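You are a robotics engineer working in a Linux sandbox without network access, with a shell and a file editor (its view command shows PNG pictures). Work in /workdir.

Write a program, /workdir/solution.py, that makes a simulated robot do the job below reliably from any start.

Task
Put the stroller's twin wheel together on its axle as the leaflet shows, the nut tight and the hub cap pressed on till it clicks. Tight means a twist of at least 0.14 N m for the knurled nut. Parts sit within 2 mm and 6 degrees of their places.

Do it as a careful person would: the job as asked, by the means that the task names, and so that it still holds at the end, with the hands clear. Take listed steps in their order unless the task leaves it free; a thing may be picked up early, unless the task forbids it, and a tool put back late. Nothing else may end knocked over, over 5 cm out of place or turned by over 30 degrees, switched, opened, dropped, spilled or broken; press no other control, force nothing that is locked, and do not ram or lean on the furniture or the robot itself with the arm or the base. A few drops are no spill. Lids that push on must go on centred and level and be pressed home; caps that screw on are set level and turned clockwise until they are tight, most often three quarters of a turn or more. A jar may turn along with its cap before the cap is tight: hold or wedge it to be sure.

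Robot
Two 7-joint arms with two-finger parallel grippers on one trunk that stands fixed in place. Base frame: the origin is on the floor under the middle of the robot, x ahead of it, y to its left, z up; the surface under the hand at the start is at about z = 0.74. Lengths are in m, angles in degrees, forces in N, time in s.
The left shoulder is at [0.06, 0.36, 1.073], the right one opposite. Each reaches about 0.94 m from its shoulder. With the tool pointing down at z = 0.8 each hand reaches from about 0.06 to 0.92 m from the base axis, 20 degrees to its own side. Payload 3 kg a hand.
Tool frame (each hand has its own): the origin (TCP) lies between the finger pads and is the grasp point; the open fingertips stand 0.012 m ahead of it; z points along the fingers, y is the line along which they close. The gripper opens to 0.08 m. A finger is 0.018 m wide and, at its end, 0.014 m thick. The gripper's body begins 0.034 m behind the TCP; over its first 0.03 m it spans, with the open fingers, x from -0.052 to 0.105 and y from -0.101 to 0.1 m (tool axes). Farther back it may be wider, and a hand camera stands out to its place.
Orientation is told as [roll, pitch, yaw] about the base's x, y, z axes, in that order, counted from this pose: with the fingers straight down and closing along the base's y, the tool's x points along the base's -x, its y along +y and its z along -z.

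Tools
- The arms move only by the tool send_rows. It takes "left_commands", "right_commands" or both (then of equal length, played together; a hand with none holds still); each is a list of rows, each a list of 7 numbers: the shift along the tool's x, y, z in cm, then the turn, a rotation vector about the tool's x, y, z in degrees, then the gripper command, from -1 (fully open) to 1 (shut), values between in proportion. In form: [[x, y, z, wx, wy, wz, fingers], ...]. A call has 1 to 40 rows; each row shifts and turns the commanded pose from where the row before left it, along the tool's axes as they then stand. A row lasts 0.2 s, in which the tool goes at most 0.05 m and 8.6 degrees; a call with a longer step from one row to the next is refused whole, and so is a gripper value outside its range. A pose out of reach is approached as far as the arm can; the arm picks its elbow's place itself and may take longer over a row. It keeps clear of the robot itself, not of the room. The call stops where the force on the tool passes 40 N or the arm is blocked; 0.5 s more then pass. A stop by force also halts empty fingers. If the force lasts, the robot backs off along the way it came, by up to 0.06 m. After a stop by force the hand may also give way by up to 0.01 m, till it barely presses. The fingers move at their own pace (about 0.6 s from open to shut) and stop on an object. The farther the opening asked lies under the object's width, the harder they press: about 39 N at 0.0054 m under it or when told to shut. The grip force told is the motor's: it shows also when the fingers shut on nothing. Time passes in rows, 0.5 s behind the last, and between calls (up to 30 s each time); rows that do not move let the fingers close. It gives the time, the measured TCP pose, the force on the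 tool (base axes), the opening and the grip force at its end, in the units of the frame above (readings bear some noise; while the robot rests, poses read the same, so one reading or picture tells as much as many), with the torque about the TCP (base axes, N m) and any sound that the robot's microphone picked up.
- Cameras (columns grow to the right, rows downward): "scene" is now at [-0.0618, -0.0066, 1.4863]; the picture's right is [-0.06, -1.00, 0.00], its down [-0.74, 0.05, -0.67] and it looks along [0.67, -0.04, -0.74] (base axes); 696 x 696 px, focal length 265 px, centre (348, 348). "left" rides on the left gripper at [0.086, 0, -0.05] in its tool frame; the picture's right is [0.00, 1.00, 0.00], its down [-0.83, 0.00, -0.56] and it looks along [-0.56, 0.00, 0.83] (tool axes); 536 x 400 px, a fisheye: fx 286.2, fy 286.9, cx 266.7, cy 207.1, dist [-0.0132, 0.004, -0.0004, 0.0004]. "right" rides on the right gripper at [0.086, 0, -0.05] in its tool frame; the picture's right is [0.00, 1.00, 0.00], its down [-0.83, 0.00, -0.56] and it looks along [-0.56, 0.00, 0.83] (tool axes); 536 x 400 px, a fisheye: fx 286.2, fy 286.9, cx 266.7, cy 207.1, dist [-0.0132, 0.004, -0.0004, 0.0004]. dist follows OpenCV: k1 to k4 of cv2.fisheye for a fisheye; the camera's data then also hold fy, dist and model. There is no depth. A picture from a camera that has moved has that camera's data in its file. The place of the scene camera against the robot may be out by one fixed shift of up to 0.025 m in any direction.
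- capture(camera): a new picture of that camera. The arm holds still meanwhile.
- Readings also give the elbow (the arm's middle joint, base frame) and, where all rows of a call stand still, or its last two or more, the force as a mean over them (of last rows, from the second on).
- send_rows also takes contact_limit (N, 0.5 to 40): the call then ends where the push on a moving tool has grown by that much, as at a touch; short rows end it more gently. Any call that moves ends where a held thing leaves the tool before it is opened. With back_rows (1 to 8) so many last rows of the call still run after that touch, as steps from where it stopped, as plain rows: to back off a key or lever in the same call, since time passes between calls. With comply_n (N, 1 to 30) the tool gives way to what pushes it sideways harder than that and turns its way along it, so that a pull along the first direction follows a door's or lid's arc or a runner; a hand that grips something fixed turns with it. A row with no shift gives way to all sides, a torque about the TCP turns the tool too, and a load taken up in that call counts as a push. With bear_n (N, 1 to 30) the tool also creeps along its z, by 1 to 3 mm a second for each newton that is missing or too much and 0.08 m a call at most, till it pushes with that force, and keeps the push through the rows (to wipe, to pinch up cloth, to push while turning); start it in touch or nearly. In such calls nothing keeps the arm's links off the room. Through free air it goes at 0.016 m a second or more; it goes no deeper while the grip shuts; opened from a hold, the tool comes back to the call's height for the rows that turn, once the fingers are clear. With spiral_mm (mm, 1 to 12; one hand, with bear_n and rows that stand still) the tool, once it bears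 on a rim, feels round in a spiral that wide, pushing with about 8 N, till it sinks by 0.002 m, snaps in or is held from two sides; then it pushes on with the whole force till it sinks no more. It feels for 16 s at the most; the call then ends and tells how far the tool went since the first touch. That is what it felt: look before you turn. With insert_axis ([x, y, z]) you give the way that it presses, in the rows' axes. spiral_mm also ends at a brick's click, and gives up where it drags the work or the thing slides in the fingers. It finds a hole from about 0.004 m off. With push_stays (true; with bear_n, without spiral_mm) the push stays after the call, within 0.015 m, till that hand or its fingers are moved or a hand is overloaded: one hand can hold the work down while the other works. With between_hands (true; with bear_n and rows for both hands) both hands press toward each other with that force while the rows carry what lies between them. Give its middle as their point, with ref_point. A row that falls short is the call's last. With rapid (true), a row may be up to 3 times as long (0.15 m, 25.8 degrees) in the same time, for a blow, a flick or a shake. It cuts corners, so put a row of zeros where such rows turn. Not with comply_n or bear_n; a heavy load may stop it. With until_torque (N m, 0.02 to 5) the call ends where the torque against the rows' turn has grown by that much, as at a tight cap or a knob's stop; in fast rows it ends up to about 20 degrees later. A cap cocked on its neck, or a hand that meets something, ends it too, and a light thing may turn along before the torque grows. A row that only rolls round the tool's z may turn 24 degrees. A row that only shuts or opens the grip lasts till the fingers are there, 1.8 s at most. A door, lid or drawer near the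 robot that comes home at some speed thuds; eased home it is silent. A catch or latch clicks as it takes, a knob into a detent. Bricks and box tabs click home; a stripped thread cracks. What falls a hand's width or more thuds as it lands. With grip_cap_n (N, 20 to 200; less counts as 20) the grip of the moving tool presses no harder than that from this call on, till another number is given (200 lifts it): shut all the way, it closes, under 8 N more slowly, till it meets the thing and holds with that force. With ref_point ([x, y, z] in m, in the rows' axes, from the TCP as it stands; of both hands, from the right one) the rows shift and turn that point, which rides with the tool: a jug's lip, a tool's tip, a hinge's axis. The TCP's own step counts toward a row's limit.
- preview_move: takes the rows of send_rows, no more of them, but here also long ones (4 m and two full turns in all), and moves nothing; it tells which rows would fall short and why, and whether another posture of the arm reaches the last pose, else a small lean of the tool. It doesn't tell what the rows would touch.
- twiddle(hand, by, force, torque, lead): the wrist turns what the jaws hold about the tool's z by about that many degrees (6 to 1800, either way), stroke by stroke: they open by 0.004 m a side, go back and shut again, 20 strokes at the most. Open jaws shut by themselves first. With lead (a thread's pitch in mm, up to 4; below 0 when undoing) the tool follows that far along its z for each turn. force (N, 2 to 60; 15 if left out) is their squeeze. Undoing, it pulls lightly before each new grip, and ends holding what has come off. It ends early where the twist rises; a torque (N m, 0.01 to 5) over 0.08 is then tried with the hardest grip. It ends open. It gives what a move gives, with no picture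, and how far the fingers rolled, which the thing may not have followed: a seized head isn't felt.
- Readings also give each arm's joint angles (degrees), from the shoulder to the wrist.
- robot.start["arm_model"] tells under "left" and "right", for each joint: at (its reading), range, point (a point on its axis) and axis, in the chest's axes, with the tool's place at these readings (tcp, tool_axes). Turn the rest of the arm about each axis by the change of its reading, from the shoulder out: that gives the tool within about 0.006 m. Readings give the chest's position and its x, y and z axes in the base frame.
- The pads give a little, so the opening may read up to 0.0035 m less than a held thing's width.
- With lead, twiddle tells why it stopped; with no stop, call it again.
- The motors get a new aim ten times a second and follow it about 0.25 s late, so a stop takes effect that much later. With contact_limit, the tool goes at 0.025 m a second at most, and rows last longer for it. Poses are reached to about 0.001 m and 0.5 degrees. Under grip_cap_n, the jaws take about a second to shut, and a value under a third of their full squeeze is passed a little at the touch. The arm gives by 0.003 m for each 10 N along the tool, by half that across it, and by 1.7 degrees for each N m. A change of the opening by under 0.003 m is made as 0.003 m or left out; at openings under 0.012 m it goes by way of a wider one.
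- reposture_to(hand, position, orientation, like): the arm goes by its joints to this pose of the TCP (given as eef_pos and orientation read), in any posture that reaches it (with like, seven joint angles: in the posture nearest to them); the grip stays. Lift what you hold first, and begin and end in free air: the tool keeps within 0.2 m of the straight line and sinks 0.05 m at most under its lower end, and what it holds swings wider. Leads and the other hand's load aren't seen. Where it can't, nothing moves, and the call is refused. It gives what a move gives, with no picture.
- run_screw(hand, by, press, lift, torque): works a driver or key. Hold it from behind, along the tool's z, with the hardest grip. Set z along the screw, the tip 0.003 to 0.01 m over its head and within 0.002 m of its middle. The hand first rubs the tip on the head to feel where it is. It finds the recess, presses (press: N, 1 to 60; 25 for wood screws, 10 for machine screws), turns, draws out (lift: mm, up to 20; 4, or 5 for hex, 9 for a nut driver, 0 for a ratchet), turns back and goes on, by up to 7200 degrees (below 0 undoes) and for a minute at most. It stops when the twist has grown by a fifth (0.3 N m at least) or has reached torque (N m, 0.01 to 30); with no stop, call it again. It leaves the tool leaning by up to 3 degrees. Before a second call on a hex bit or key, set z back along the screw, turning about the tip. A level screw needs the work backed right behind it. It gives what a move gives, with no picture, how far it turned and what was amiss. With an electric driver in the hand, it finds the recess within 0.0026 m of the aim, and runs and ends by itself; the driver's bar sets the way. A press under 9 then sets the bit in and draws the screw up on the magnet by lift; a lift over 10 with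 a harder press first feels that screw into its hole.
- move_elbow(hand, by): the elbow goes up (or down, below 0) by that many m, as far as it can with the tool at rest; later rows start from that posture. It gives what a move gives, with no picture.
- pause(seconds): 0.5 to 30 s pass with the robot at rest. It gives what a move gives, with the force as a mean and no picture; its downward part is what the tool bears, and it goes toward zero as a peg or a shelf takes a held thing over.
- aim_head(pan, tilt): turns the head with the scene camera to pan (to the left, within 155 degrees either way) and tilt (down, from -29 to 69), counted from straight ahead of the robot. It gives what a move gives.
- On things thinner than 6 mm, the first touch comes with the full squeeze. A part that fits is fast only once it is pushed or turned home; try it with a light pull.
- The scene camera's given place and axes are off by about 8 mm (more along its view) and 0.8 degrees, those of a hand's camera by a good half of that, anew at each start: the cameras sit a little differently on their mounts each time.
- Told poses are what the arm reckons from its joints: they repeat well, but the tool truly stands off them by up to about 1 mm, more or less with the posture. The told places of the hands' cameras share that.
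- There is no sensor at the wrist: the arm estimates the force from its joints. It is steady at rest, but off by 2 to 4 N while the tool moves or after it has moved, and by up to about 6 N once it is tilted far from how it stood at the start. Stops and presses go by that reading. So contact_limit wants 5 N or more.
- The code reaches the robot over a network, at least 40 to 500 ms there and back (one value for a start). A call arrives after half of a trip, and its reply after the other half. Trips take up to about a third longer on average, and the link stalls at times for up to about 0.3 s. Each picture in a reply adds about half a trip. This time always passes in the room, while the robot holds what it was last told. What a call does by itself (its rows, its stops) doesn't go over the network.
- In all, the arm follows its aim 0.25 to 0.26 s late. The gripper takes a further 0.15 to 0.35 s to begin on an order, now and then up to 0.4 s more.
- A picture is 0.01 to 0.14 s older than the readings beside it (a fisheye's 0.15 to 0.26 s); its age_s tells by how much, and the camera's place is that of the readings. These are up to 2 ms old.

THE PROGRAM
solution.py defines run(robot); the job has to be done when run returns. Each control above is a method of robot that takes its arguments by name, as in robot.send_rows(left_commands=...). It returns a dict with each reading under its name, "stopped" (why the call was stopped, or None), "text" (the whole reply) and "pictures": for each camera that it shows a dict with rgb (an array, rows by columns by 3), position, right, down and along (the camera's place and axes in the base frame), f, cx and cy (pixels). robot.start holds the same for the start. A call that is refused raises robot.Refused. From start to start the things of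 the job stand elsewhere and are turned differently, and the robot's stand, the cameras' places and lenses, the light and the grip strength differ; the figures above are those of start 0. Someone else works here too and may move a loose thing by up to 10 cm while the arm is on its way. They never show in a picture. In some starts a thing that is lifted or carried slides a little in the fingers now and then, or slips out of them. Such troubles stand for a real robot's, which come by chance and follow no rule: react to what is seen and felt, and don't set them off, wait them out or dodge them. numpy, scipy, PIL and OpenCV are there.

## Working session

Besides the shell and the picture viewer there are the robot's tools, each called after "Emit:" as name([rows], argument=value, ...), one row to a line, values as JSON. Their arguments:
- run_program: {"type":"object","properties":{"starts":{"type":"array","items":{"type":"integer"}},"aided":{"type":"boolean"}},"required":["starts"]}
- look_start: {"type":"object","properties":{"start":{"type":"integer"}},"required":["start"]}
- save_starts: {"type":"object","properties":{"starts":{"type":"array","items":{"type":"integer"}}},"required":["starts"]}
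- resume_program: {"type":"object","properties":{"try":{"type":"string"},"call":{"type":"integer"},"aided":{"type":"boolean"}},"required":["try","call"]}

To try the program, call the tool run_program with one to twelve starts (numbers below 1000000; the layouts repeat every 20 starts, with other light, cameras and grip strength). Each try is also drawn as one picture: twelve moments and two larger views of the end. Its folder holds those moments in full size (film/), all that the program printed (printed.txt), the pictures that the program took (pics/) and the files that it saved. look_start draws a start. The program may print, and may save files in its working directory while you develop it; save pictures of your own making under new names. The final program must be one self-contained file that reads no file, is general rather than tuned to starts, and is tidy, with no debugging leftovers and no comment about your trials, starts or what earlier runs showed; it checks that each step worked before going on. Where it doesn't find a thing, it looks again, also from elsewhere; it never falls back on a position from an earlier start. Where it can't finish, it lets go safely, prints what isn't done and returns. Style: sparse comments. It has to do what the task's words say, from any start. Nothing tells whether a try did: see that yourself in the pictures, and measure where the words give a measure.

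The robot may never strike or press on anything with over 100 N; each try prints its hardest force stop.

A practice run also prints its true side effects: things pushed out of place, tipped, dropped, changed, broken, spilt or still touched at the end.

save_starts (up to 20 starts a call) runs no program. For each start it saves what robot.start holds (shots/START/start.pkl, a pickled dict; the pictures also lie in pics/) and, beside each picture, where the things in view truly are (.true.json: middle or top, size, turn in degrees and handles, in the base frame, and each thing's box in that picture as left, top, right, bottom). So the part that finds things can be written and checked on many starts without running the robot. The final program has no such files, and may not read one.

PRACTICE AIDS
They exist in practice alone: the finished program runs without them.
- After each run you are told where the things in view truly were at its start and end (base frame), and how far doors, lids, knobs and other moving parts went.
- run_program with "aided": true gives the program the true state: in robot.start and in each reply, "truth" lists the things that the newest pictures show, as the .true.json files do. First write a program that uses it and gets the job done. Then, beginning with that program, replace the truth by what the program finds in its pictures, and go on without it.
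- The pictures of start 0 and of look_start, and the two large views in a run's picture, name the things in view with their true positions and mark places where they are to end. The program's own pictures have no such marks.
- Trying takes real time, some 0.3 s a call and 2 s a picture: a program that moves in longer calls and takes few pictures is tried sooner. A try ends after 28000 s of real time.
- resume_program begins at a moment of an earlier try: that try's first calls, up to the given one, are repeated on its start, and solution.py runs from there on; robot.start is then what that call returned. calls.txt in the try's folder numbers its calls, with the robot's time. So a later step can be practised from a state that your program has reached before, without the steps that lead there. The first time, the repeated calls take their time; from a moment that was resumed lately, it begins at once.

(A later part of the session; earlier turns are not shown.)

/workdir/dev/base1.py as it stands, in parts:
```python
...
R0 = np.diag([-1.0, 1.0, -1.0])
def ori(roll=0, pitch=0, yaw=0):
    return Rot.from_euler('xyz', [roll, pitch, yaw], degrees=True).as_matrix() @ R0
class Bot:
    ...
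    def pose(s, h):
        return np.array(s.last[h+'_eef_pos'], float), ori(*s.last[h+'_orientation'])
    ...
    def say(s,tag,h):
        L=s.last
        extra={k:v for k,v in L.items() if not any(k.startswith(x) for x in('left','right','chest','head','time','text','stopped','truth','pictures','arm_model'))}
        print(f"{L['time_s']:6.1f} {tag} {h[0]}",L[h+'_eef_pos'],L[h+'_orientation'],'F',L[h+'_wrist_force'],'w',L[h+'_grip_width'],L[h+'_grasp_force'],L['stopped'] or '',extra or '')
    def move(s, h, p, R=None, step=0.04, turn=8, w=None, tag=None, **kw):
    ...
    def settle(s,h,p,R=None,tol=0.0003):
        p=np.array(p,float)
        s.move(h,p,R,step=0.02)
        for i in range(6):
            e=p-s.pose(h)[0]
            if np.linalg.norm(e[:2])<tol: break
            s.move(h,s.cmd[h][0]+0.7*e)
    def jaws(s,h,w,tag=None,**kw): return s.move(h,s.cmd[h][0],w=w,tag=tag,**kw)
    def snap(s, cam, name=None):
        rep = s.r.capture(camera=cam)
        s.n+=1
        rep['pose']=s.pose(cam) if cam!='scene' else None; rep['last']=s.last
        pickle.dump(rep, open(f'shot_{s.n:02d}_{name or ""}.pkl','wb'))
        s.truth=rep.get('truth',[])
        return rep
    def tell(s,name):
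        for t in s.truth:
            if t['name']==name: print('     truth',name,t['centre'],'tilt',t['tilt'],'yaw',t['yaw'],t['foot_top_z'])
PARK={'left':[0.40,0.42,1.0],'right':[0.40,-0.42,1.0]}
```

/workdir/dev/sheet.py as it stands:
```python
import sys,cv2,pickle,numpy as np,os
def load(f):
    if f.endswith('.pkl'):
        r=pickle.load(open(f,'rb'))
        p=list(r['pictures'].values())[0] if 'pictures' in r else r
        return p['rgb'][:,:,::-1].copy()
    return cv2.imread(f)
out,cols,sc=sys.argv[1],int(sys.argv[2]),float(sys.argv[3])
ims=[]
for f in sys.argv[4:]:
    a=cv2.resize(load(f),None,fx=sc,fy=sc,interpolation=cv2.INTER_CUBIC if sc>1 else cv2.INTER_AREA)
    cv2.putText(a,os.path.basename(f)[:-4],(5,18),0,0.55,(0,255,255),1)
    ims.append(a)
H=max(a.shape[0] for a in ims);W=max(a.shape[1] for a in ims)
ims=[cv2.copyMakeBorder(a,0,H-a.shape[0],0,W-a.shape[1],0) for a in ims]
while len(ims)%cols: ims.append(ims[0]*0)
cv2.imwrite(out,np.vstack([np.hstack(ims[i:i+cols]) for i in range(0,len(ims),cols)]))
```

View /workdir/dev/a.png

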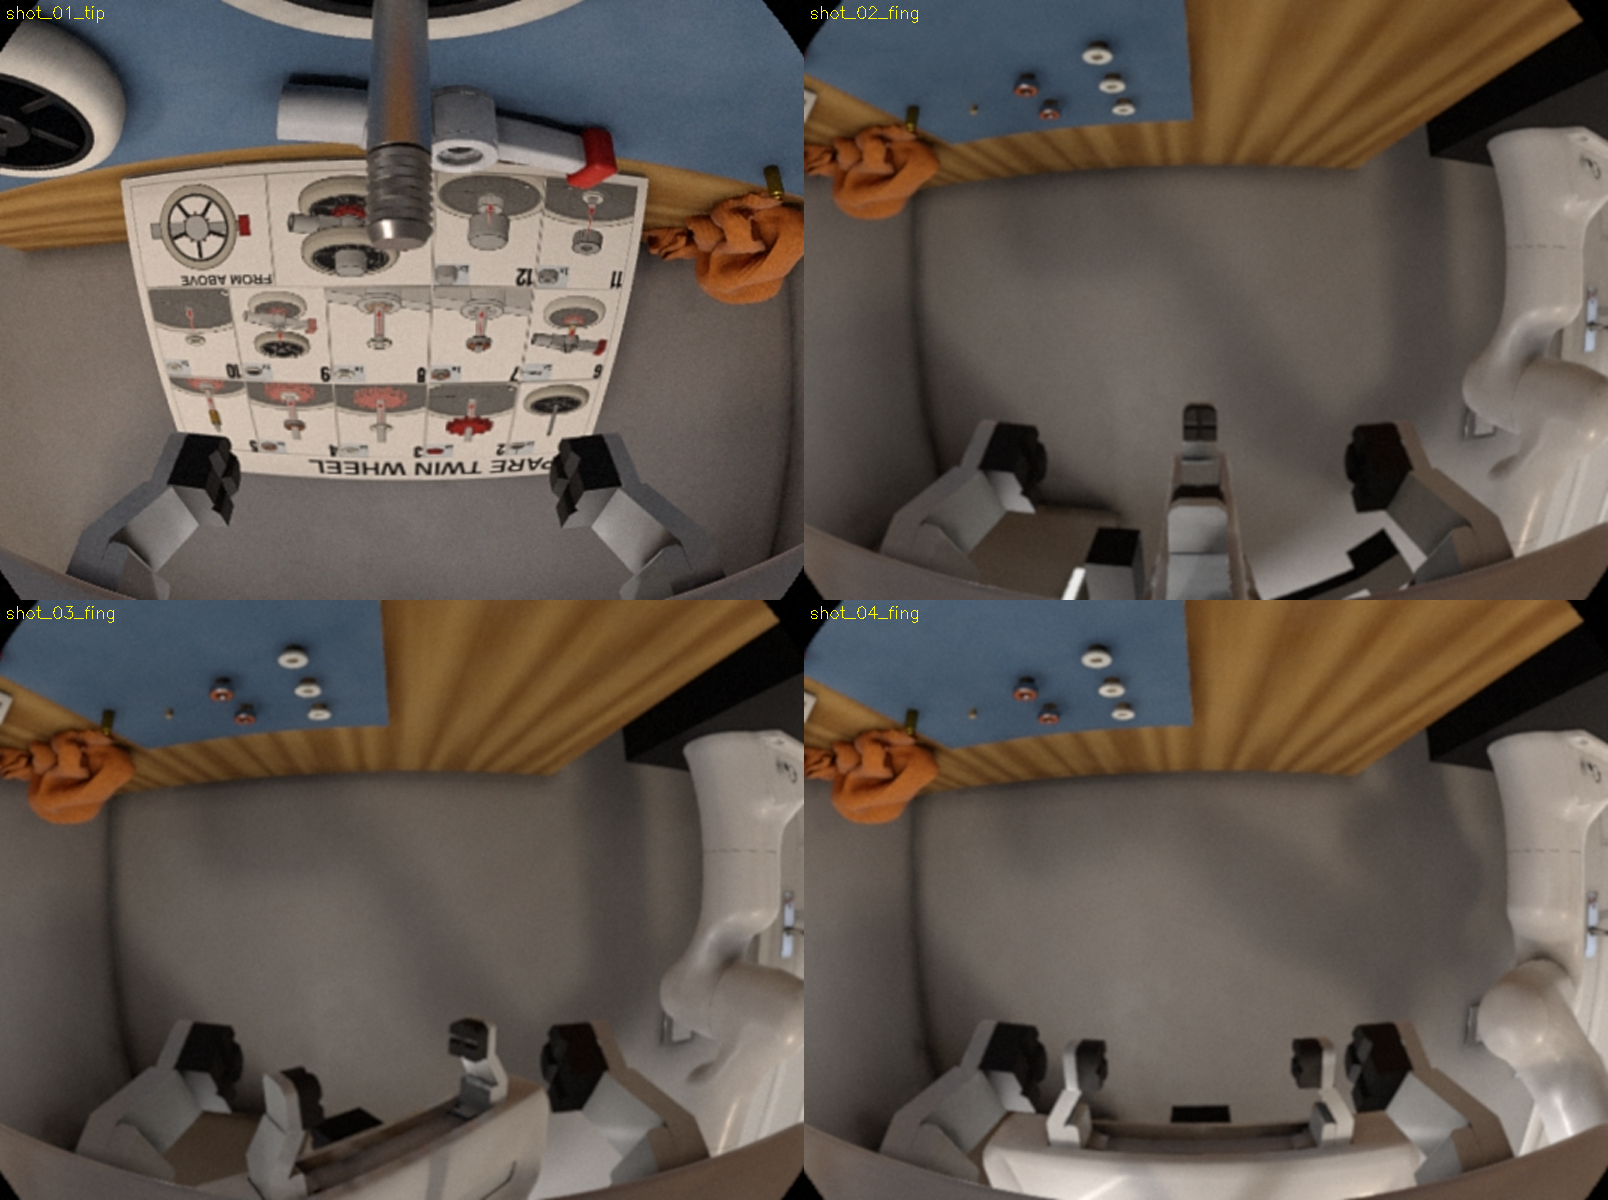

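```bash
cd /workdir; R=$(ls -d runs/*|tail -1); sed -n 9,34p $R/printed.txt | cut -c1-190; python3 - <<'E'
import pickle,cv2,glob,numpy as np
R=sorted(glob.glob('runs/*'))[-1]
ims=[]
for f in sorted(glob.glob(R+'/shot_*'))[4:24]:
    a=pickle.load(open(f,'rb'))['pictures']['left']['rgb'][230:390,167:367,::-1]
    a=cv2.resize(a,None,fx=1.6,fy=1.6,interpolation=cv2.INTER_CUBIC); cv2.putText(a,f.split('shot_')[1][:8],(3,15),0,.5,(0,255,255)); ims.append(a)
cv2.imwrite('dev/a.png',np.vstack([np.hstack(ims[i:i+4]) for i in range(0,20,4)]))
E
```

```text
ball bearing 0.005 200 0.0208 39.1 [0.6423, 0.2445, 0.8024] [([0.643, 0.244, 0.792], 1)]
ball bearing 0.008 200 0.021 39.1 [0.6416, 0.2433, 0.7993] [([0.642, 0.243, 0.791], 0)]
ball bearing 0.011 200 0.021 39.0 [0.6421, 0.2422, 0.7965] [([0.642, 0.242, 0.792], 0)]
ball bearing 0.0135 200 0.021 39.2 [0.6418, 0.2417, 0.794] [([0.642, 0.241, 0.792], 0)]
  85.7 off [0.642 0.242 0.764] l [0.643, 0.241, 0.7703] [0.2, -0.1, -0.1] F [0.1, 0.3, 15.3] w 0.021 39.1  
  88.4 off [0.642  0.242  0.7935] l [0.6408, 0.242, 0.7875] [0.3, -0.1, -0.1] F [2.0, 0.7, 0.7] w 0.0359 0.1  
  98.2 off [0.644 0.237 0.772] l [0.6454, 0.2358, 0.7757] [-0.4, -0.2, -0.1] F [1.4, -1.0, 6.4] w 0.0097 18.0  
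 100.0 off [0.644 0.237 0.802] l [0.643, 0.2378, 0.7987] [0.1, -0.2, -0.1] F [1.3, 0.9, -1.3] w 0.0063 32.6  
ball bearing 0.005 20 0.0063 32.6 [0.643, 0.2378, 0.7987] [([0.642, 0.237, 0.78], 88)]
 101.5 off [0.644  0.237  0.7725] l [0.647, 0.2391, 0.7817] [0.2, -0.6, 0.1] F [1.0, 5.2, 19.6] w 0.0067 34.1  
 104.2 off [0.644 0.237 0.802] l [0.641, 0.2354, 0.7924] [-0.2, -0.2, 0.1] F [0.8, 0.4, -0.1] w 0.0357 0.0  
ball bearing 0.008 20 0.0 3.8 [0.6425, 0.2235, 0.7994] []
 124.4 off [0.642 0.224 0.766] l [0.6426, 0.2241, 0.7702] [0.3, 0.0, 0.1] F [-1.3, 2.0, 9.3] w 0.0361 0.7  
 127.0 off [0.6426 0.2241 0.7702] l [0.6427, 0.2242, 0.7694] [0.1, -0.1, 0.1] F [1.8, 1.3, 2.2] w 0.0 0.0 stopped in row 1 (left hand): the force on the tool passed its limit at 40 N (the re
ball bearing 0.011 20 0.0 0.0 [0.6423, 0.2239, 0.7955] []
 129.9 off [0.642  0.224  0.7665] l [0.6428, 0.2239, 0.7693] [0.0, -0.1, 0.2] F [-2.6, 1.6, 9.0] w 0.0 0.1  {'stops so far': '1, the hardest at 40 N'}
 131.6 off [0.6428 0.2239 0.7693] l [0.6422, 0.2177, 0.7696] [-0.3, -0.1, -0.1] F [0.7, -10.9, 0.8] w 0.0347 0.0  {'stops so far': '1, the hardest at 40 N'}
 132.4 off [0.642 0.224 0.796] l [0.6418, 0.2303, 0.7925] [0.0, -0.1, 0.2] F [1.4, 1.2, -1.1] w 0.0359 0.0  {'stops so far': '1, the hardest at 40 N'}
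 135.5 off [0.641  0.234  0.7635] l [0.6415, 0.234, 0.7702] [0.4, -0.2, 0.3] F [-4.8, 1.2, 15.2] w 0.0361 0.1  {'stops so far': '1, the hardest at 40 N'}
 136.6 off [0.6415 0.234  0.7702] l [0.6421, 0.2351, 0.7703] [0.5, -0.1, 0.6] F [0.0, 0.7, 1.1] w 0.0269 0.1 stopped in row 1 (left hand): the force on the tool passed its limit at 40 N (the
ball bearing 0.0135 20 0.0076 0.0 [0.641, 0.2343, 0.7928] []
 139.6 off [0.641 0.234 0.764] l [0.6411, 0.2341, 0.7692] [0.4, -0.2, 0.6] F [-0.6, 1.5, 4.1] w 0.0 0.2 stopped in row 3 (left hand): the force on the tool passed its limit at 40 N (the read
 147.5 off [0.573 0.21  0.77 ] l [0.5737, 0.2125, 0.7714] [0.2, -0.2, 0.4] F [0.8, 4.8, 4.1] w 0.0367 3.2  {'stops so far': '3, the hardest at 40 N'}
 148.8 off [0.5737 0.2125 0.7714] l [0.5744, 0.2159, 0.7708] [0.4, -0.2, 0.3] F [1.4, 12.5, 2.1] w 0.0027 39.1  {'stops so far': '3, the hardest at 40 N'}
 150.1 off [0.573 0.21  0.8  ] l [0.5712, 0.2036, 0.7991] [0.0, -0.1, 0.0] F [1.2, 1.3, -1.9] w 0.0027 38.6  {'stops so far': '3, the hardest at 40 N'}
nylon washer 0.003 200 0.0027 38.6 [0.5712, 0.2036, 0.7991] [([0.57, 0.204, 0.793], 90)]
```

View /workdir/dev/a.png

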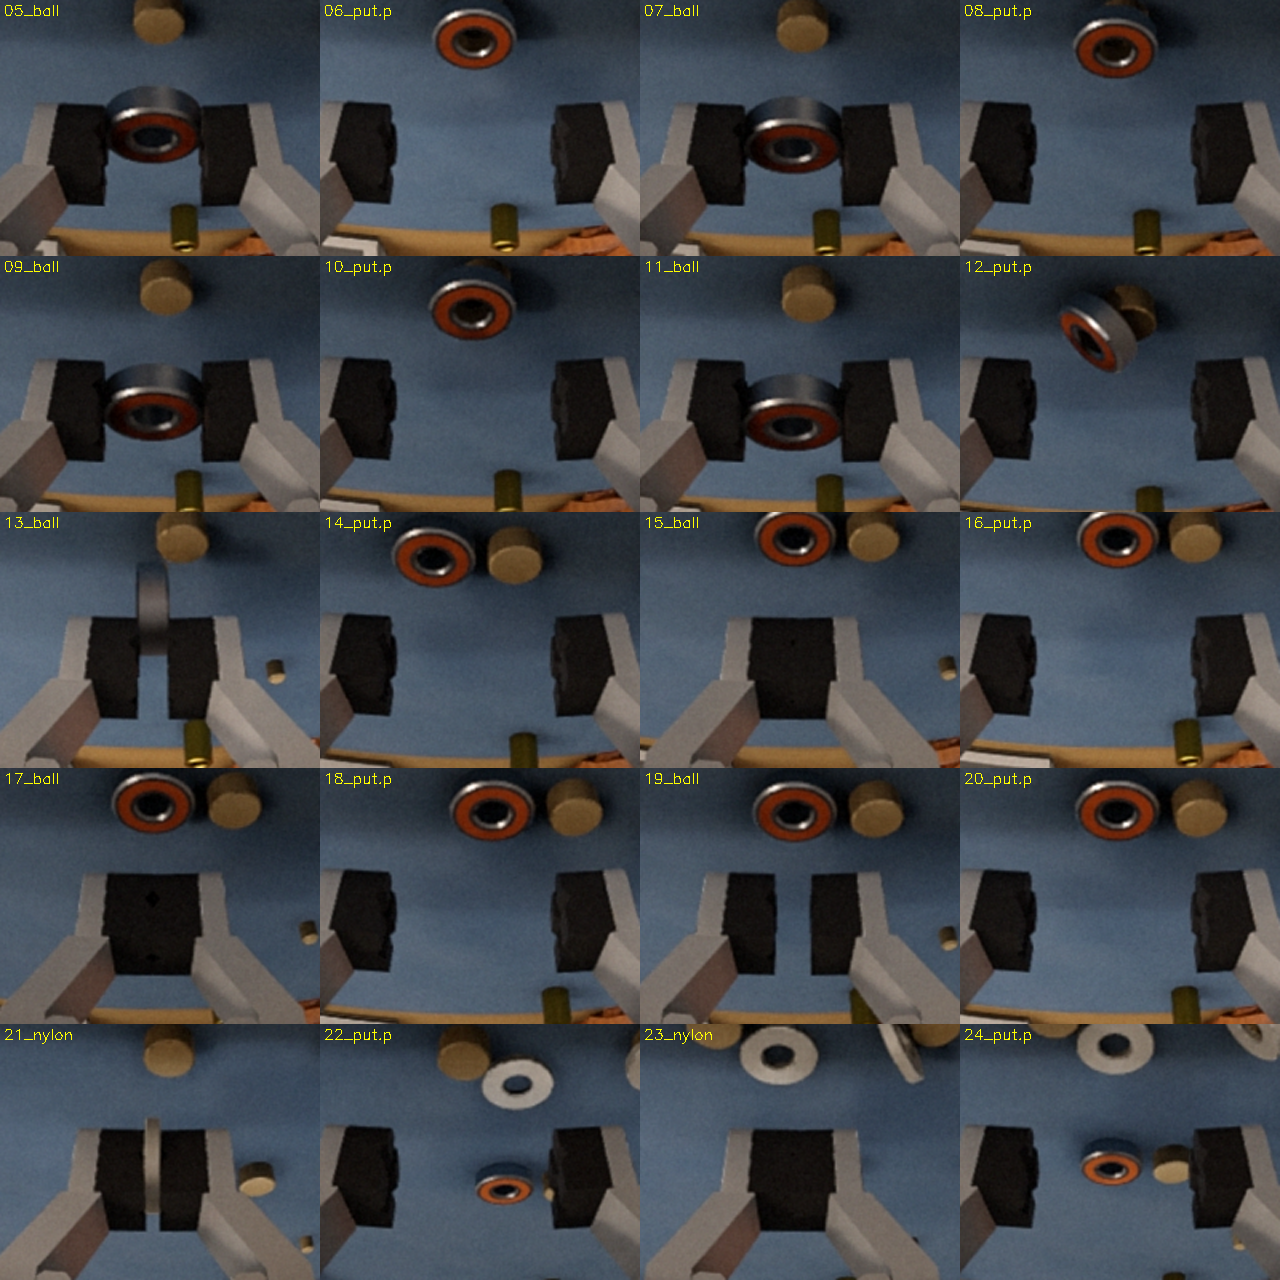

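```bash
cd /workdir
python3 - <<'E'
import pickle,glob,numpy as np
from scipy.spatial.transform import Rotation as Rot
A=[];B=[]
for f in glob.glob('runs/00[678]*/shot_*.pkl'):
    r=pickle.load(open(f,'rb')); h=list(r['pictures'])[0]; p=r['pictures'][h]
    q,R=r['pose']; Rc=np.array([p['right'],p['down'],p['along']]).T
    A.append(R.T@(p['position']-q)); B.append((R.T@Rc))
A=np.array(A);B=np.array(B);print(len(A),A.mean(0),A.std(0));print(B.mean(0).round(5),B.std(0).round(4))
print(np.degrees(np.arctan2(-B.mean(0)[0,2],B.mean(0)[2,2])))
E
```

```text
72 [ 8.64109036e-02  4.54546701e-05 -5.00830374e-02] [0.00038464 0.00029677 0.00037666]
[[-7.30000e-04 -8.27120e-01 -5.62050e-01]
 [ 1.00001e+00 -4.10000e-04 -7.00000e-04]
 [ 3.60000e-04 -5.62040e-01  8.27110e-01]] [[0.0007 0.0006 0.0008]
 [0.     0.0006 0.0009]
 [0.0008 0.0008 0.0006]]
34.19708424526699
```

```bash
cd /workdir; python3 - <<'E'
import pickle,glob,numpy as np
from scipy.spatial.transform import Rotation as Rot
exec(open('dev/base1.py').read())
A=[];B=[]
for s in range(20):
    r=pickle.load(open(f'shots/{s}/start.pkl','rb'))
    for h in('left','right'):
        p=r['pictures'][h]; q=np.array(r[h+'_eef_pos']);R=ori(*r[h+'_orientation']); Rc=np.array([p['right'],p['down'],p['along']]).T
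        A.append(R.T@(p['position']-q)); B.append((R.T@Rc))
A=np.array(A);B=np.array(B);print(len(A),A.mean(0),A.std(0));print(B.mean(0).round(5),B.std(0).round(4))
print(np.degrees(np.arctan2(-B.mean(0)[0,2],B.mean(0)[2,2])))
E
cat > dev/vis0.py <<'E'
import numpy as np, cv2, pickle
from scipy.spatial.transform import Rotation as Rot
class View:
    def __init__(s,pic,fix=np.zeros(6)):
        s.pic=pic; s.rgb=pic['rgb'].astype(np.float32)
        s.R0=np.array([pic['right'],pic['down'],pic['along']]).T; s.p0=np.array(pic['position'])
        s.set(fix)
    def set(s,fix):
        s.R=s.R0@Rot.from_rotvec(fix[3:]).as_matrix(); s.p=s.p0+s.R0@fix[:3]
    def project(s,P):
        q=(np.asarray(P)-s.p)@s.R; r=np.hypot(q[...,0],q[...,1])+1e-12; t=np.arctan2(r,q[...,2]); k=s.pic['dist']; t2=t*t
        d=t*(1+t2*(k[0]+t2*(k[1]+t2*(k[2]+t2*k[3]))))/r
        return np.stack([s.pic['f']*d*q[...,0]+s.pic['cx'],s.pic['fy']*d*q[...,1]+s.pic['cy']],-1)
    def plan(s,c,half,px,z):
        n=int(2*half/px); g=(np.arange(n)-(n-1)/2)*px
        X,Y=np.meshgrid(c[0]-g,c[1]-g,indexing='ij'); uv=s.project(np.stack([X,Y,X*0+z],-1)).astype(np.float32)
        return cv2.remap(s.pic['rgb'],uv[...,0],uv[...,1],cv2.INTER_CUBIC)
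def load(f):
    r=pickle.load(open(f,'rb')); return list(r['pictures'].values())[0]
E
python3 - <<'E'
exec(open('dev/vis0.py').read())
R='runs/004_start9/shot_'
# calibrate the right camera roughly on hand-picked hole centres
from scipy.optimize import least_squares
obs=[('loose_wheel',(400,404),(0.721,-0.282,0.776)),('loose_wheel2',(1205-804,186),(0.721,-0.282,0.776)),('axle_wheel',(481,626-600),(0.518,-0.035,0.762)),('axle_wheel',(403,861-600),(0.618,-0.065,0.776)),('axle_wheel',(96,1001-600),(0.721,-0.282,0.776)),('axle_wheel',(787,801-600),(0.573,0.16,0.761)),('knurled_nut',(1205-804,396),(0.518,-0.035,0.762)),('knurled_nut',(1579-804,447),(0.573,0.16,0.761)),('axle_wheel2',(1205-804,838-600),(0.618,-0.065,0.776))]
V={n:View(load(R+n+'.pkl')) for n in set(o[0] for o in obs)|{'leg_bracket','leg_bracket2'}}
def f(x):
    for v in V.values(): v.set(x)
    return np.concatenate([V[n].project(P)-((np.array(uv)+.5)/1.5-.5) for n,uv,P in obs])
r=least_squares(f,np.zeros(6),x_scale=0.01); print(r.x.round(4),f(r.x).round(1))
def grid(a,px=0.00025):
    a=np.clip((a/255.)**0.6*255,0,255).astype(np.uint8); n=a.shape[0]
    for k in range(-10,11):
        u=int(round((n-1)/2+k*0.01/px)); cv2.line(a,(u,0),(u,n),(255,255,0) if k else (0,255,0),1); cv2.line(a,(0,u),(n,u),(255,255,0) if k else (0,255,0),1)
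    return a
a=grid(V['loose_wheel2'].plan((0.721,-0.282),0.1,0.00025,0.776))
b=grid(V['leg_bracket2'].plan((0.772,-0.046),0.1,0.00025,0.782))
c=cv2.resize(np.clip((V['loose_wheel'].pic['rgb'][130:330,150:400]/255.)**0.5*255,0,255).astype(np.uint8),(800,640),interpolation=cv2.INTER_CUBIC)
d=cv2.resize(V['leg_bracket'].pic['rgb'][130:330,150:400],(800,640),interpolation=cv2.INTER_CUBIC)
cv2.imwrite('dev/a.png',np.vstack([np.hstack([a,b]),np.hstack([c,d])])[:,:,::-1])
E
```

```text
40 [ 8.61518715e-02 -4.25867111e-05 -5.03176076e-02] [0.00034221 0.00042312 0.00035945]
[[-2.5000e-04 -8.2688e-01 -5.6239e-01]
 [ 1.0000e+00 -2.0000e-04 -1.4000e-04]
 [-1.0000e-05 -5.6239e-01  8.2689e-01]] [[0.0009 0.0005 0.0008]
 [0.     0.0009 0.0009]
 [0.0008 0.0008 0.0005]]
34.22098826955148
[-0.0001 -0.0019  0.0014 -0.0006 -0.0015 -0.0065] [ 1.1 -3.1  0.1  1.5  0.4 -1.5 -0.4  1.5 -2.2 -0.2  1.6 -0.5 -1.2 -1.1
  0.5 -0.4  0.   3.4]
```

View /workdir/dev/a.png

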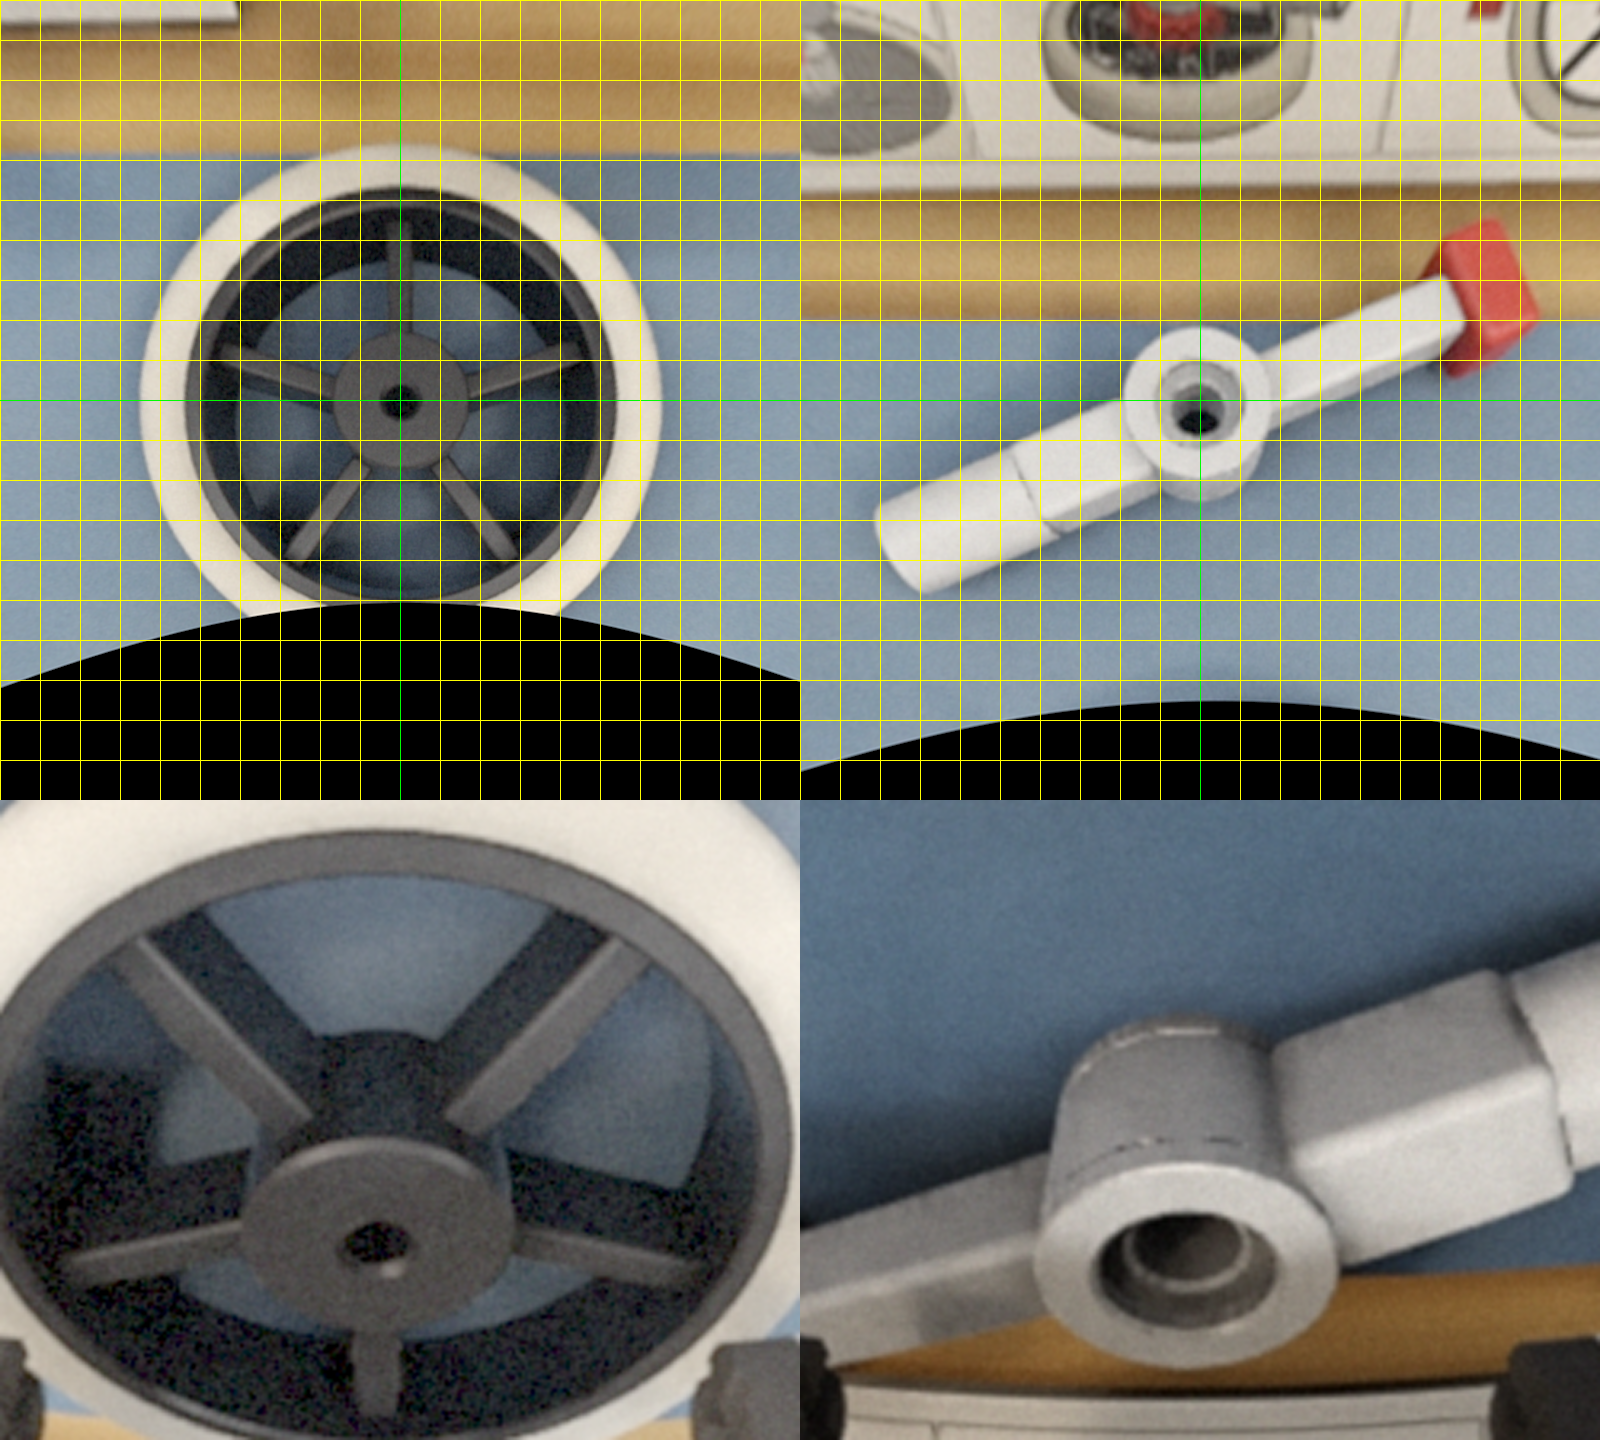

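```bash
cd /workdir; cat dev/base1.py > solution.py; cat >> solution.py <<'E'
def run(robot):
    b = Bot(robot)
    T={'leg bracket':[([0.763,0.017],.75,.782)],'ball bearing':[([0.643,0.305],.758,.765)],'nylon washer':[([0.573,0.265],.758,.761),([0.573,0.32],.758,.761)],'loose wheel':[([0.693,-0.215],.75,.776)],'knurled nut':[([0.558,0.091],.75,.762)],'hub cap':[([0.561,-0.407],.75,.779)]}
    A=np.array([0.618,-0.015]); TIP=0.864
    def thread(h,name,i,dia,depth,yaw=0,yaw2=None,low=0.832,release=True):
        c,foot,top=T[name][i]
        R=ori(0,0,yaw)
        b.move(h,[c[0],c[1],0.92],R,w=dia+0.016)
        z=top+0.012-depth
        b.settle(h,[c[0],c[1],z+0.015]); b.move(h,[c[0],c[1],z],step=0.005,contact_limit=6)
        b.jaws(h,0,tag='grip '+name)
        z=b.pose(h)[0][2]
        b.move(h,[c[0],c[1],0.92])
        under=z-foot
        a=A[:2]
        b.move(h,[*a,0.92],ori(0,0,yaw if yaw2 is None else yaw2)); b.snap(h,'hover')
        b.settle(h,[*a,TIP+under+0.003]); 
        b.move(h,[*a,low],step=0.004,contact_limit=6,tag='down')
        b.snap(h,'down'); b.tell(name)
        if not release: return
        b.jaws(h,dia+0.012)
        b.move(h,[*a,0.90]); b.snap(h,'after'); b.tell(name); b.tell('axle wheel')
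    thread('left','leg bracket',0,0.038,0.008,yaw=76-0,yaw2=76)
    thread('left','ball bearing',0,0.022,0.007)
    thread('left','nylon washer',0,0.021,0.006)
    b.move('left',PARK['left'],ori())
    thread('right','loose wheel',0,0.034,0.008)
    b.move('right',PARK['right'],ori())
    thread('left','nylon washer',1,0.021,0.005)
    thread('left','knurled nut',0,0.028,0.009,release=False)
E
```

```text
(no output)
```

Emit:
resume_program(try="006_start0", call=84, aided=true)

```text
start 0: the program ran to its end; ended at 241 s after 126 calls; force stops 4, the hardest at 57 N; side effects: sw axle is still touched; picture: runs/009_start0/film.png
truly, at the start (base frame, m): axle wheel middle [0.618, -0.015, 0.807], turned -90.0 degrees; brake ring middle [0.481, 0.009, 0.744], turned 44.0 degrees; nylon washer middle [0.573, 0.21, 0.759], turned -90.0 degrees; ball bearing middle [0.643, 0.245, 0.761], turned -90.0 degrees; spacer sleeve middle [0.775, 0.257, 0.761], turned -20.0 degrees; ball bearing middle [0.643, 0.305, 0.761], turned -90.0 degrees; nylon washer middle [0.573, 0.265, 0.759], turned -90.0 degrees; loose wheel middle [0.693, -0.215, 0.763], turned -70.0 degrees; nylon washer middle [0.573, 0.32, 0.759], turned -90.0 degrees; leg bracket middle [0.763, 0.017, 0.766], turned -104.0 degrees; knurled nut middle [0.558, 0.091, 0.756], turned 163.0 degrees; hub cap middle [0.561, -0.407, 0.765], turned -38.0 degrees; blue work board middle [0.658, -0.015, 0.749], turned -90.0 degrees
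truly, at the end (base frame, m): axle wheel middle [0.618, -0.015, 0.807], turned -90.0 degrees; brake ring middle [0.618, -0.015, 0.78], turned 41.0 degrees; loose wheel middle [0.619, -0.015, 0.838], turned -70.0 degrees; nylon washer middle [0.619, -0.015, 0.853], turned -90.0 degrees; leg bracket middle [0.619, -0.014, 0.805], turned -100.0 degrees; knurled nut middle [0.558, 0.091, 0.756], turned 163.0 degrees; hub cap middle [0.561, -0.407, 0.765], turned -38.0 degrees; blue work board middle [0.658, -0.015, 0.749], turned -90.0 degrees; twin wheel leaflet middle [0.939, -0.03, 0.873], turned -90.0 degrees
4, 0.8106] [-3.4, -2.3, -1.0] F [0.8, 1.5, 3.7] w 0.0437 0.0 stopped in row 8 (left hand): the force on the tool passed its limit at 44 N (the readings are from after the stop); the commanded pose is now the measured one {'stops so far': '1, the hardest at 44 N'}
 224.6 off [0.5594 0.0902 0.7892] l [0.5642, 0.0872, 0.8069] [-5.8, -4.0, -1.0] F [-1.1, -1.2, 36.0] w 0.0437 0.0  {'stops so far': '1, the hardest at 44 N'}
 225.6 off [0.5599 0.0899 0.7881] l [0.5648, 0.0862, 0.8059] [-7.8, -4.8, -1.0] F [2.3, 0.2, 0.4] w 0.0437 0.0 stopped in row 1 (left hand): the force on the tool passed its limit at 57 N (the readings are from after the stop); the commanded pose is now the measured one {'stops so far': '2, the hardest at 57 N'}
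 226.4 off [0.56   0.0896 0.7878] l [0.5656, 0.0867, 0.8037] [-8.8, -6.1, -0.9] F [1.6, -2.1, 31.6] w 0.0437 0.1  {'stops so far': '2, the hardest at 57 N'}
 227.4 off [0.5603 0.0897 0.7871] l [0.5662, 0.0866, 0.8026] [-10.7, -7.2, -0.8] F [0.5, 2.1, 0.9] w 0.0437 0.2 stopped in row 1 (left hand): the force on the tool passed its limit at 49 N (the readings are from after the stop); the commanded pose is now the measured one {'stops so far': '3, the hardest at 57 N'}
 228.3 off [0.5605 0.0897 0.7868] l [0.5654, 0.087, 0.8] [-12.0, -8.2, -0.5] F [3.4, -1.2, 27.8] w 0.0437 0.1  {'stops so far': '3, the hardest at 57 N'}
 229.4 off [0.5602 0.0898 0.786 ] l [0.5644, 0.0876, 0.798] [-13.8, -9.1, -0.3] F [1.7, 0.6, -0.3] w 0.0437 0.0 stopped in row 1 (left hand): the force on the tool passed its limit at 46 N (the readings are from after the stop); the commanded pose is now the measured one {'stops so far': '4, the hardest at 57 N'}
 230.5 off [0.558 0.091 0.765] l [0.5647, 0.0884, 0.7978] [-13.3, -9.2, -0.4] F [1.8, 1.0, 0.5] w 0.0437 0.1 stopped in row 2 (left hand): the force on the tool changed by as much as was asked; the commanded pose now lies on the row's line, as far along as the tool got {'stops so far': '4, the hardest at 57 N'}
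 232.3 grip knurled nut l [0.5648, 0.0886, 0.7982] [-13.1, -9.0, -0.5] F [0.0, 0.2, 1.6] w 0.0 29.6  {'stops so far': '4, the hardest at 57 N'}
 240.3 down l [0.6183, -0.0146, 0.8762] [0.6, 0.3, 0.3] F [0.9, 0.7, 2.5] w 0.0 29.6 stopped in row 12 (left hand): the force on the tool changed by as much as was asked; the commanded pose now lies on the row's line, as far along as the tool got {'stops so far': '4, the hardest at 57 N'}
     truth knurled nut [0.558, 0.091, 0.756] tilt 0 yaw 163.0 [0.75, 0.762]
```

```bash
cd /workdir; R=$(ls -d runs/*|tail -1); echo $R; head -24 $R/printed.txt | cut -c1-170;  python3 dev/sheet.py dev/a.png 6 0.5 $R/shot*.pkl
```

```text
runs/009_start0
  98.7 grip leg bracket l [0.7635, 0.0169, 0.7857] [0.1, 0.0, 75.8] F [1.7, -0.1, 0.8] w 0.0374 38.8  
 111.2 down l [0.6177, -0.0152, 0.8465] [0.1, 0.0, 75.8] F [1.8, -0.1, 1.3] w 0.0374 38.6 stopped in row 16 (left hand): the force on the tool changed by as much as was a
     truth leg bracket [0.618, -0.015, 0.827] tilt 0 yaw -104.0 [0.81, 0.843]
     truth leg bracket [0.618, -0.013, 0.805] tilt 3 yaw -100.0 [0.784, 0.826]
     truth axle wheel [0.618, -0.015, 0.807] tilt 0 yaw -90.0 [0.75, 0.864]
 123.3 grip ball bearing l [0.6416, 0.3049, 0.7693] [-0.1, -0.1, 0.1] F [1.8, 1.3, 1.2] w 0.021 38.6  
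 134.4 down l [0.6179, -0.0153, 0.8738] [-0.1, -0.1, 0.0] F [1.8, 1.8, 1.2] w 0.021 39.3 stopped in row 3 (left hand): the force on the tool changed by as much as was ask
     truth ball bearing [0.618, -0.015, 0.79] tilt 0 yaw -91.0 [0.787, 0.794]
     truth ball bearing [0.619, -0.016, 0.867] tilt 1 yaw -90.0 [0.863, 0.87]
     truth ball bearing [0.618, -0.015, 0.79] tilt 0 yaw -91.0 [0.787, 0.794]
     truth ball bearing [0.619, -0.016, 0.863] tilt 27 yaw -93.0 [0.853, 0.873]
     truth axle wheel [0.618, -0.015, 0.807] tilt 0 yaw -90.0 [0.75, 0.864]
 149.4 grip nylon washer l [0.5725, 0.2645, 0.7673] [-0.1, -0.1, 0.0] F [0.4, 0.3, 2.5] w 0.0197 39.0  
 161.3 down l [0.6187, -0.0146, 0.872] [-0.1, -0.1, 0.0] F [0.7, 1.8, 1.6] w 0.0197 38.4 stopped in row 3 (left hand): the force on the tool changed by as much as was ask
     truth nylon washer [0.618, -0.016, 0.786] tilt 0 yaw -90.0 [0.784, 0.787]
     truth nylon washer [0.619, -0.015, 0.864] tilt 2 yaw -90.0 [0.862, 0.866]
     truth nylon washer [0.573, 0.32, 0.759] tilt 0 yaw -90.0 [0.758, 0.761]
     truth nylon washer [0.618, -0.016, 0.785] tilt 0 yaw -90.0 [0.784, 0.787]
     truth nylon washer [0.618, -0.015, 0.824] tilt 0 yaw -76.0 [0.823, 0.826]
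     truth nylon washer [0.573, 0.32, 0.759] tilt 0 yaw -90.0 [0.758, 0.761]
     truth axle wheel [0.618, -0.015, 0.807] tilt 0 yaw -90.0 [0.75, 0.864]
 167.2 off [0.4  0.42 1.  ] l [0.3975, 0.4187, 1.0005] [-0.1, 0.0, 0.3] F [1.0, -0.8, 0.0] w 0.0328 0.1  
 180.5 grip loose wheel r [0.6934, -0.215, 0.7811] [0.0, -0.1, 0.2] F [1.2, 0.2, 1.7] w 0.0347 39.1  
 193.5 down r [0.6184, -0.0148, 0.8931] [0.1, 0.0, 0.1] F [-1.7, 0.3, -4.4] w 0.0347 39.0 stopped in row 4 (right hand): the force on the tool changed by as much as was a
```

View /workdir/dev/a.png

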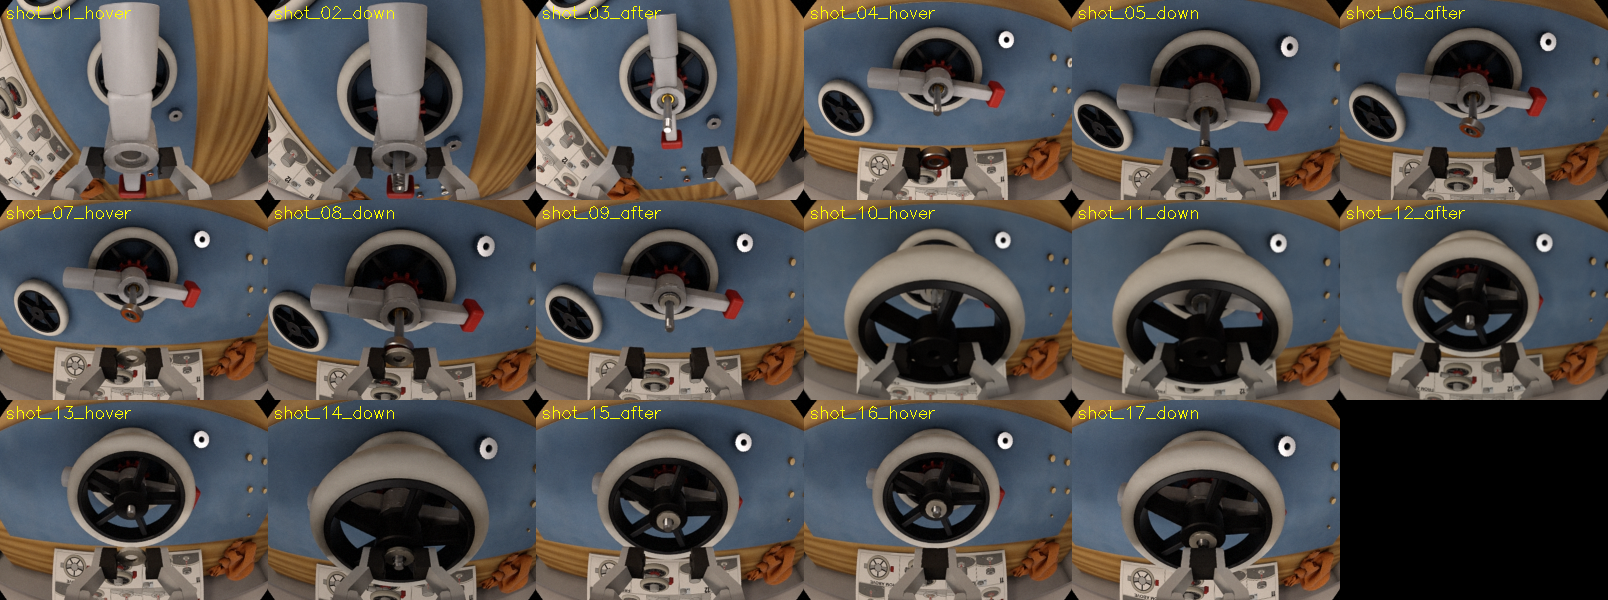

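```bash
cd /workdir; sed -n 25,36p runs/009_start0/printed.txt | cut -c1-150; grep -n capture runs/009_start0/calls.txt | tail -4
cat dev/base1.py > solution.py; cat >> solution.py <<'E'
def run(robot):
    b = Bot(robot); h='left'
    A=np.array([0.6185,-0.015]); TIP=0.864
    c=[0.558,0.091]
    R=ori(0,0,-60)
    b.move(h,[*c,0.92],R,w=0.044)
    b.move(h,[*c,0.765],step=0.005,contact_limit=6,tag='at nut')
    b.jaws(h,0,tag='grip')
    z=b.pose(h)[0][2]; under=z-0.75
    b.move(h,[*c,0.92]); b.move(h,[*A,0.92],ori()); b.snap(h,'hover'); b.tell('knurled nut')
    b.settle(h,[*A,TIP+under+0.003]); 
    b.move(h,[*A,0.86],step=0.004,contact_limit=6,tag='down')
    b.snap(h,'down'); b.tell('knurled nut')
    for i in range(4):
        b.last=robot.twiddle(hand=h,by=900,force=20,torque=0.2,lead=1.25); b.say('twiddle',h); print(b.last['left_moment'])
        b.snap(h,'tw'); b.tell('knurled nut'); b.tell('axle wheel');b.tell('loose wheel')
    print(b.last['text'])
E
```

```text
     truth loose wheel [0.618, -0.015, 0.875] tilt 0 yaw -71.0 [0.861, 0.888]
     truth loose wheel [0.618, -0.015, 0.838] tilt 0 yaw -71.0 [0.825, 0.851]
     truth axle wheel [0.618, -0.015, 0.807] tilt 0 yaw -90.0 [0.75, 0.864]
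 210.3 grip nylon washer l [0.5722, 0.3205, 0.768] [0.2, 0.1, 0.0] F [1.7, 1.3, 1.7] w 0.0197 39.4  
 217.4 down l [0.6178, -0.0145, 0.8634] [0.2, 0.1, 0.0] F [1.5, 0.5, 1.5] w 0.0197 39.0 stopped in row 5 (left hand): the force on the tool changed by
     truth nylon washer [0.618, -0.015, 0.855] tilt 0 yaw -90.0 [0.854, 0.857]
     truth nylon washer [0.618, -0.015, 0.853] tilt 0 yaw -90.0 [0.851, 0.854]
     truth axle wheel [0.618, -0.015, 0.807] tilt 0 yaw -90.0 [0.75, 0.864]
 223.8 off [0.558 0.091 0.78 ] l [0.5627, 0.0884, 0.8106] [-3.4, -2.3, -1.0] F [0.8, 1.5, 3.7] w 0.0437 0.0 stopped in row 8 (left hand): the force on
 224.6 off [0.5594 0.0902 0.7892] l [0.5642, 0.0872, 0.8069] [-5.8, -4.0, -1.0] F [-1.1, -1.2, 36.0] w 0.0437 0.0  {'stops so far': '1, the hardest at
 225.6 off [0.5599 0.0899 0.7881] l [0.5648, 0.0862, 0.8059] [-7.8, -4.8, -1.0] F [2.3, 0.2, 0.4] w 0.0437 0.0 stopped in row 1 (left hand): the force
 226.4 off [0.56   0.0896 0.7878] l [0.5656, 0.0867, 0.8037] [-8.8, -6.1, -0.9] F [1.6, -2.1, 31.6] w 0.0437 0.1  {'stops so far': '2, the hardest at 
190:190 217.6 s capture
193:193 219.8 s capture
206:206 235.4 s capture
210:210 240.5 s capture
```

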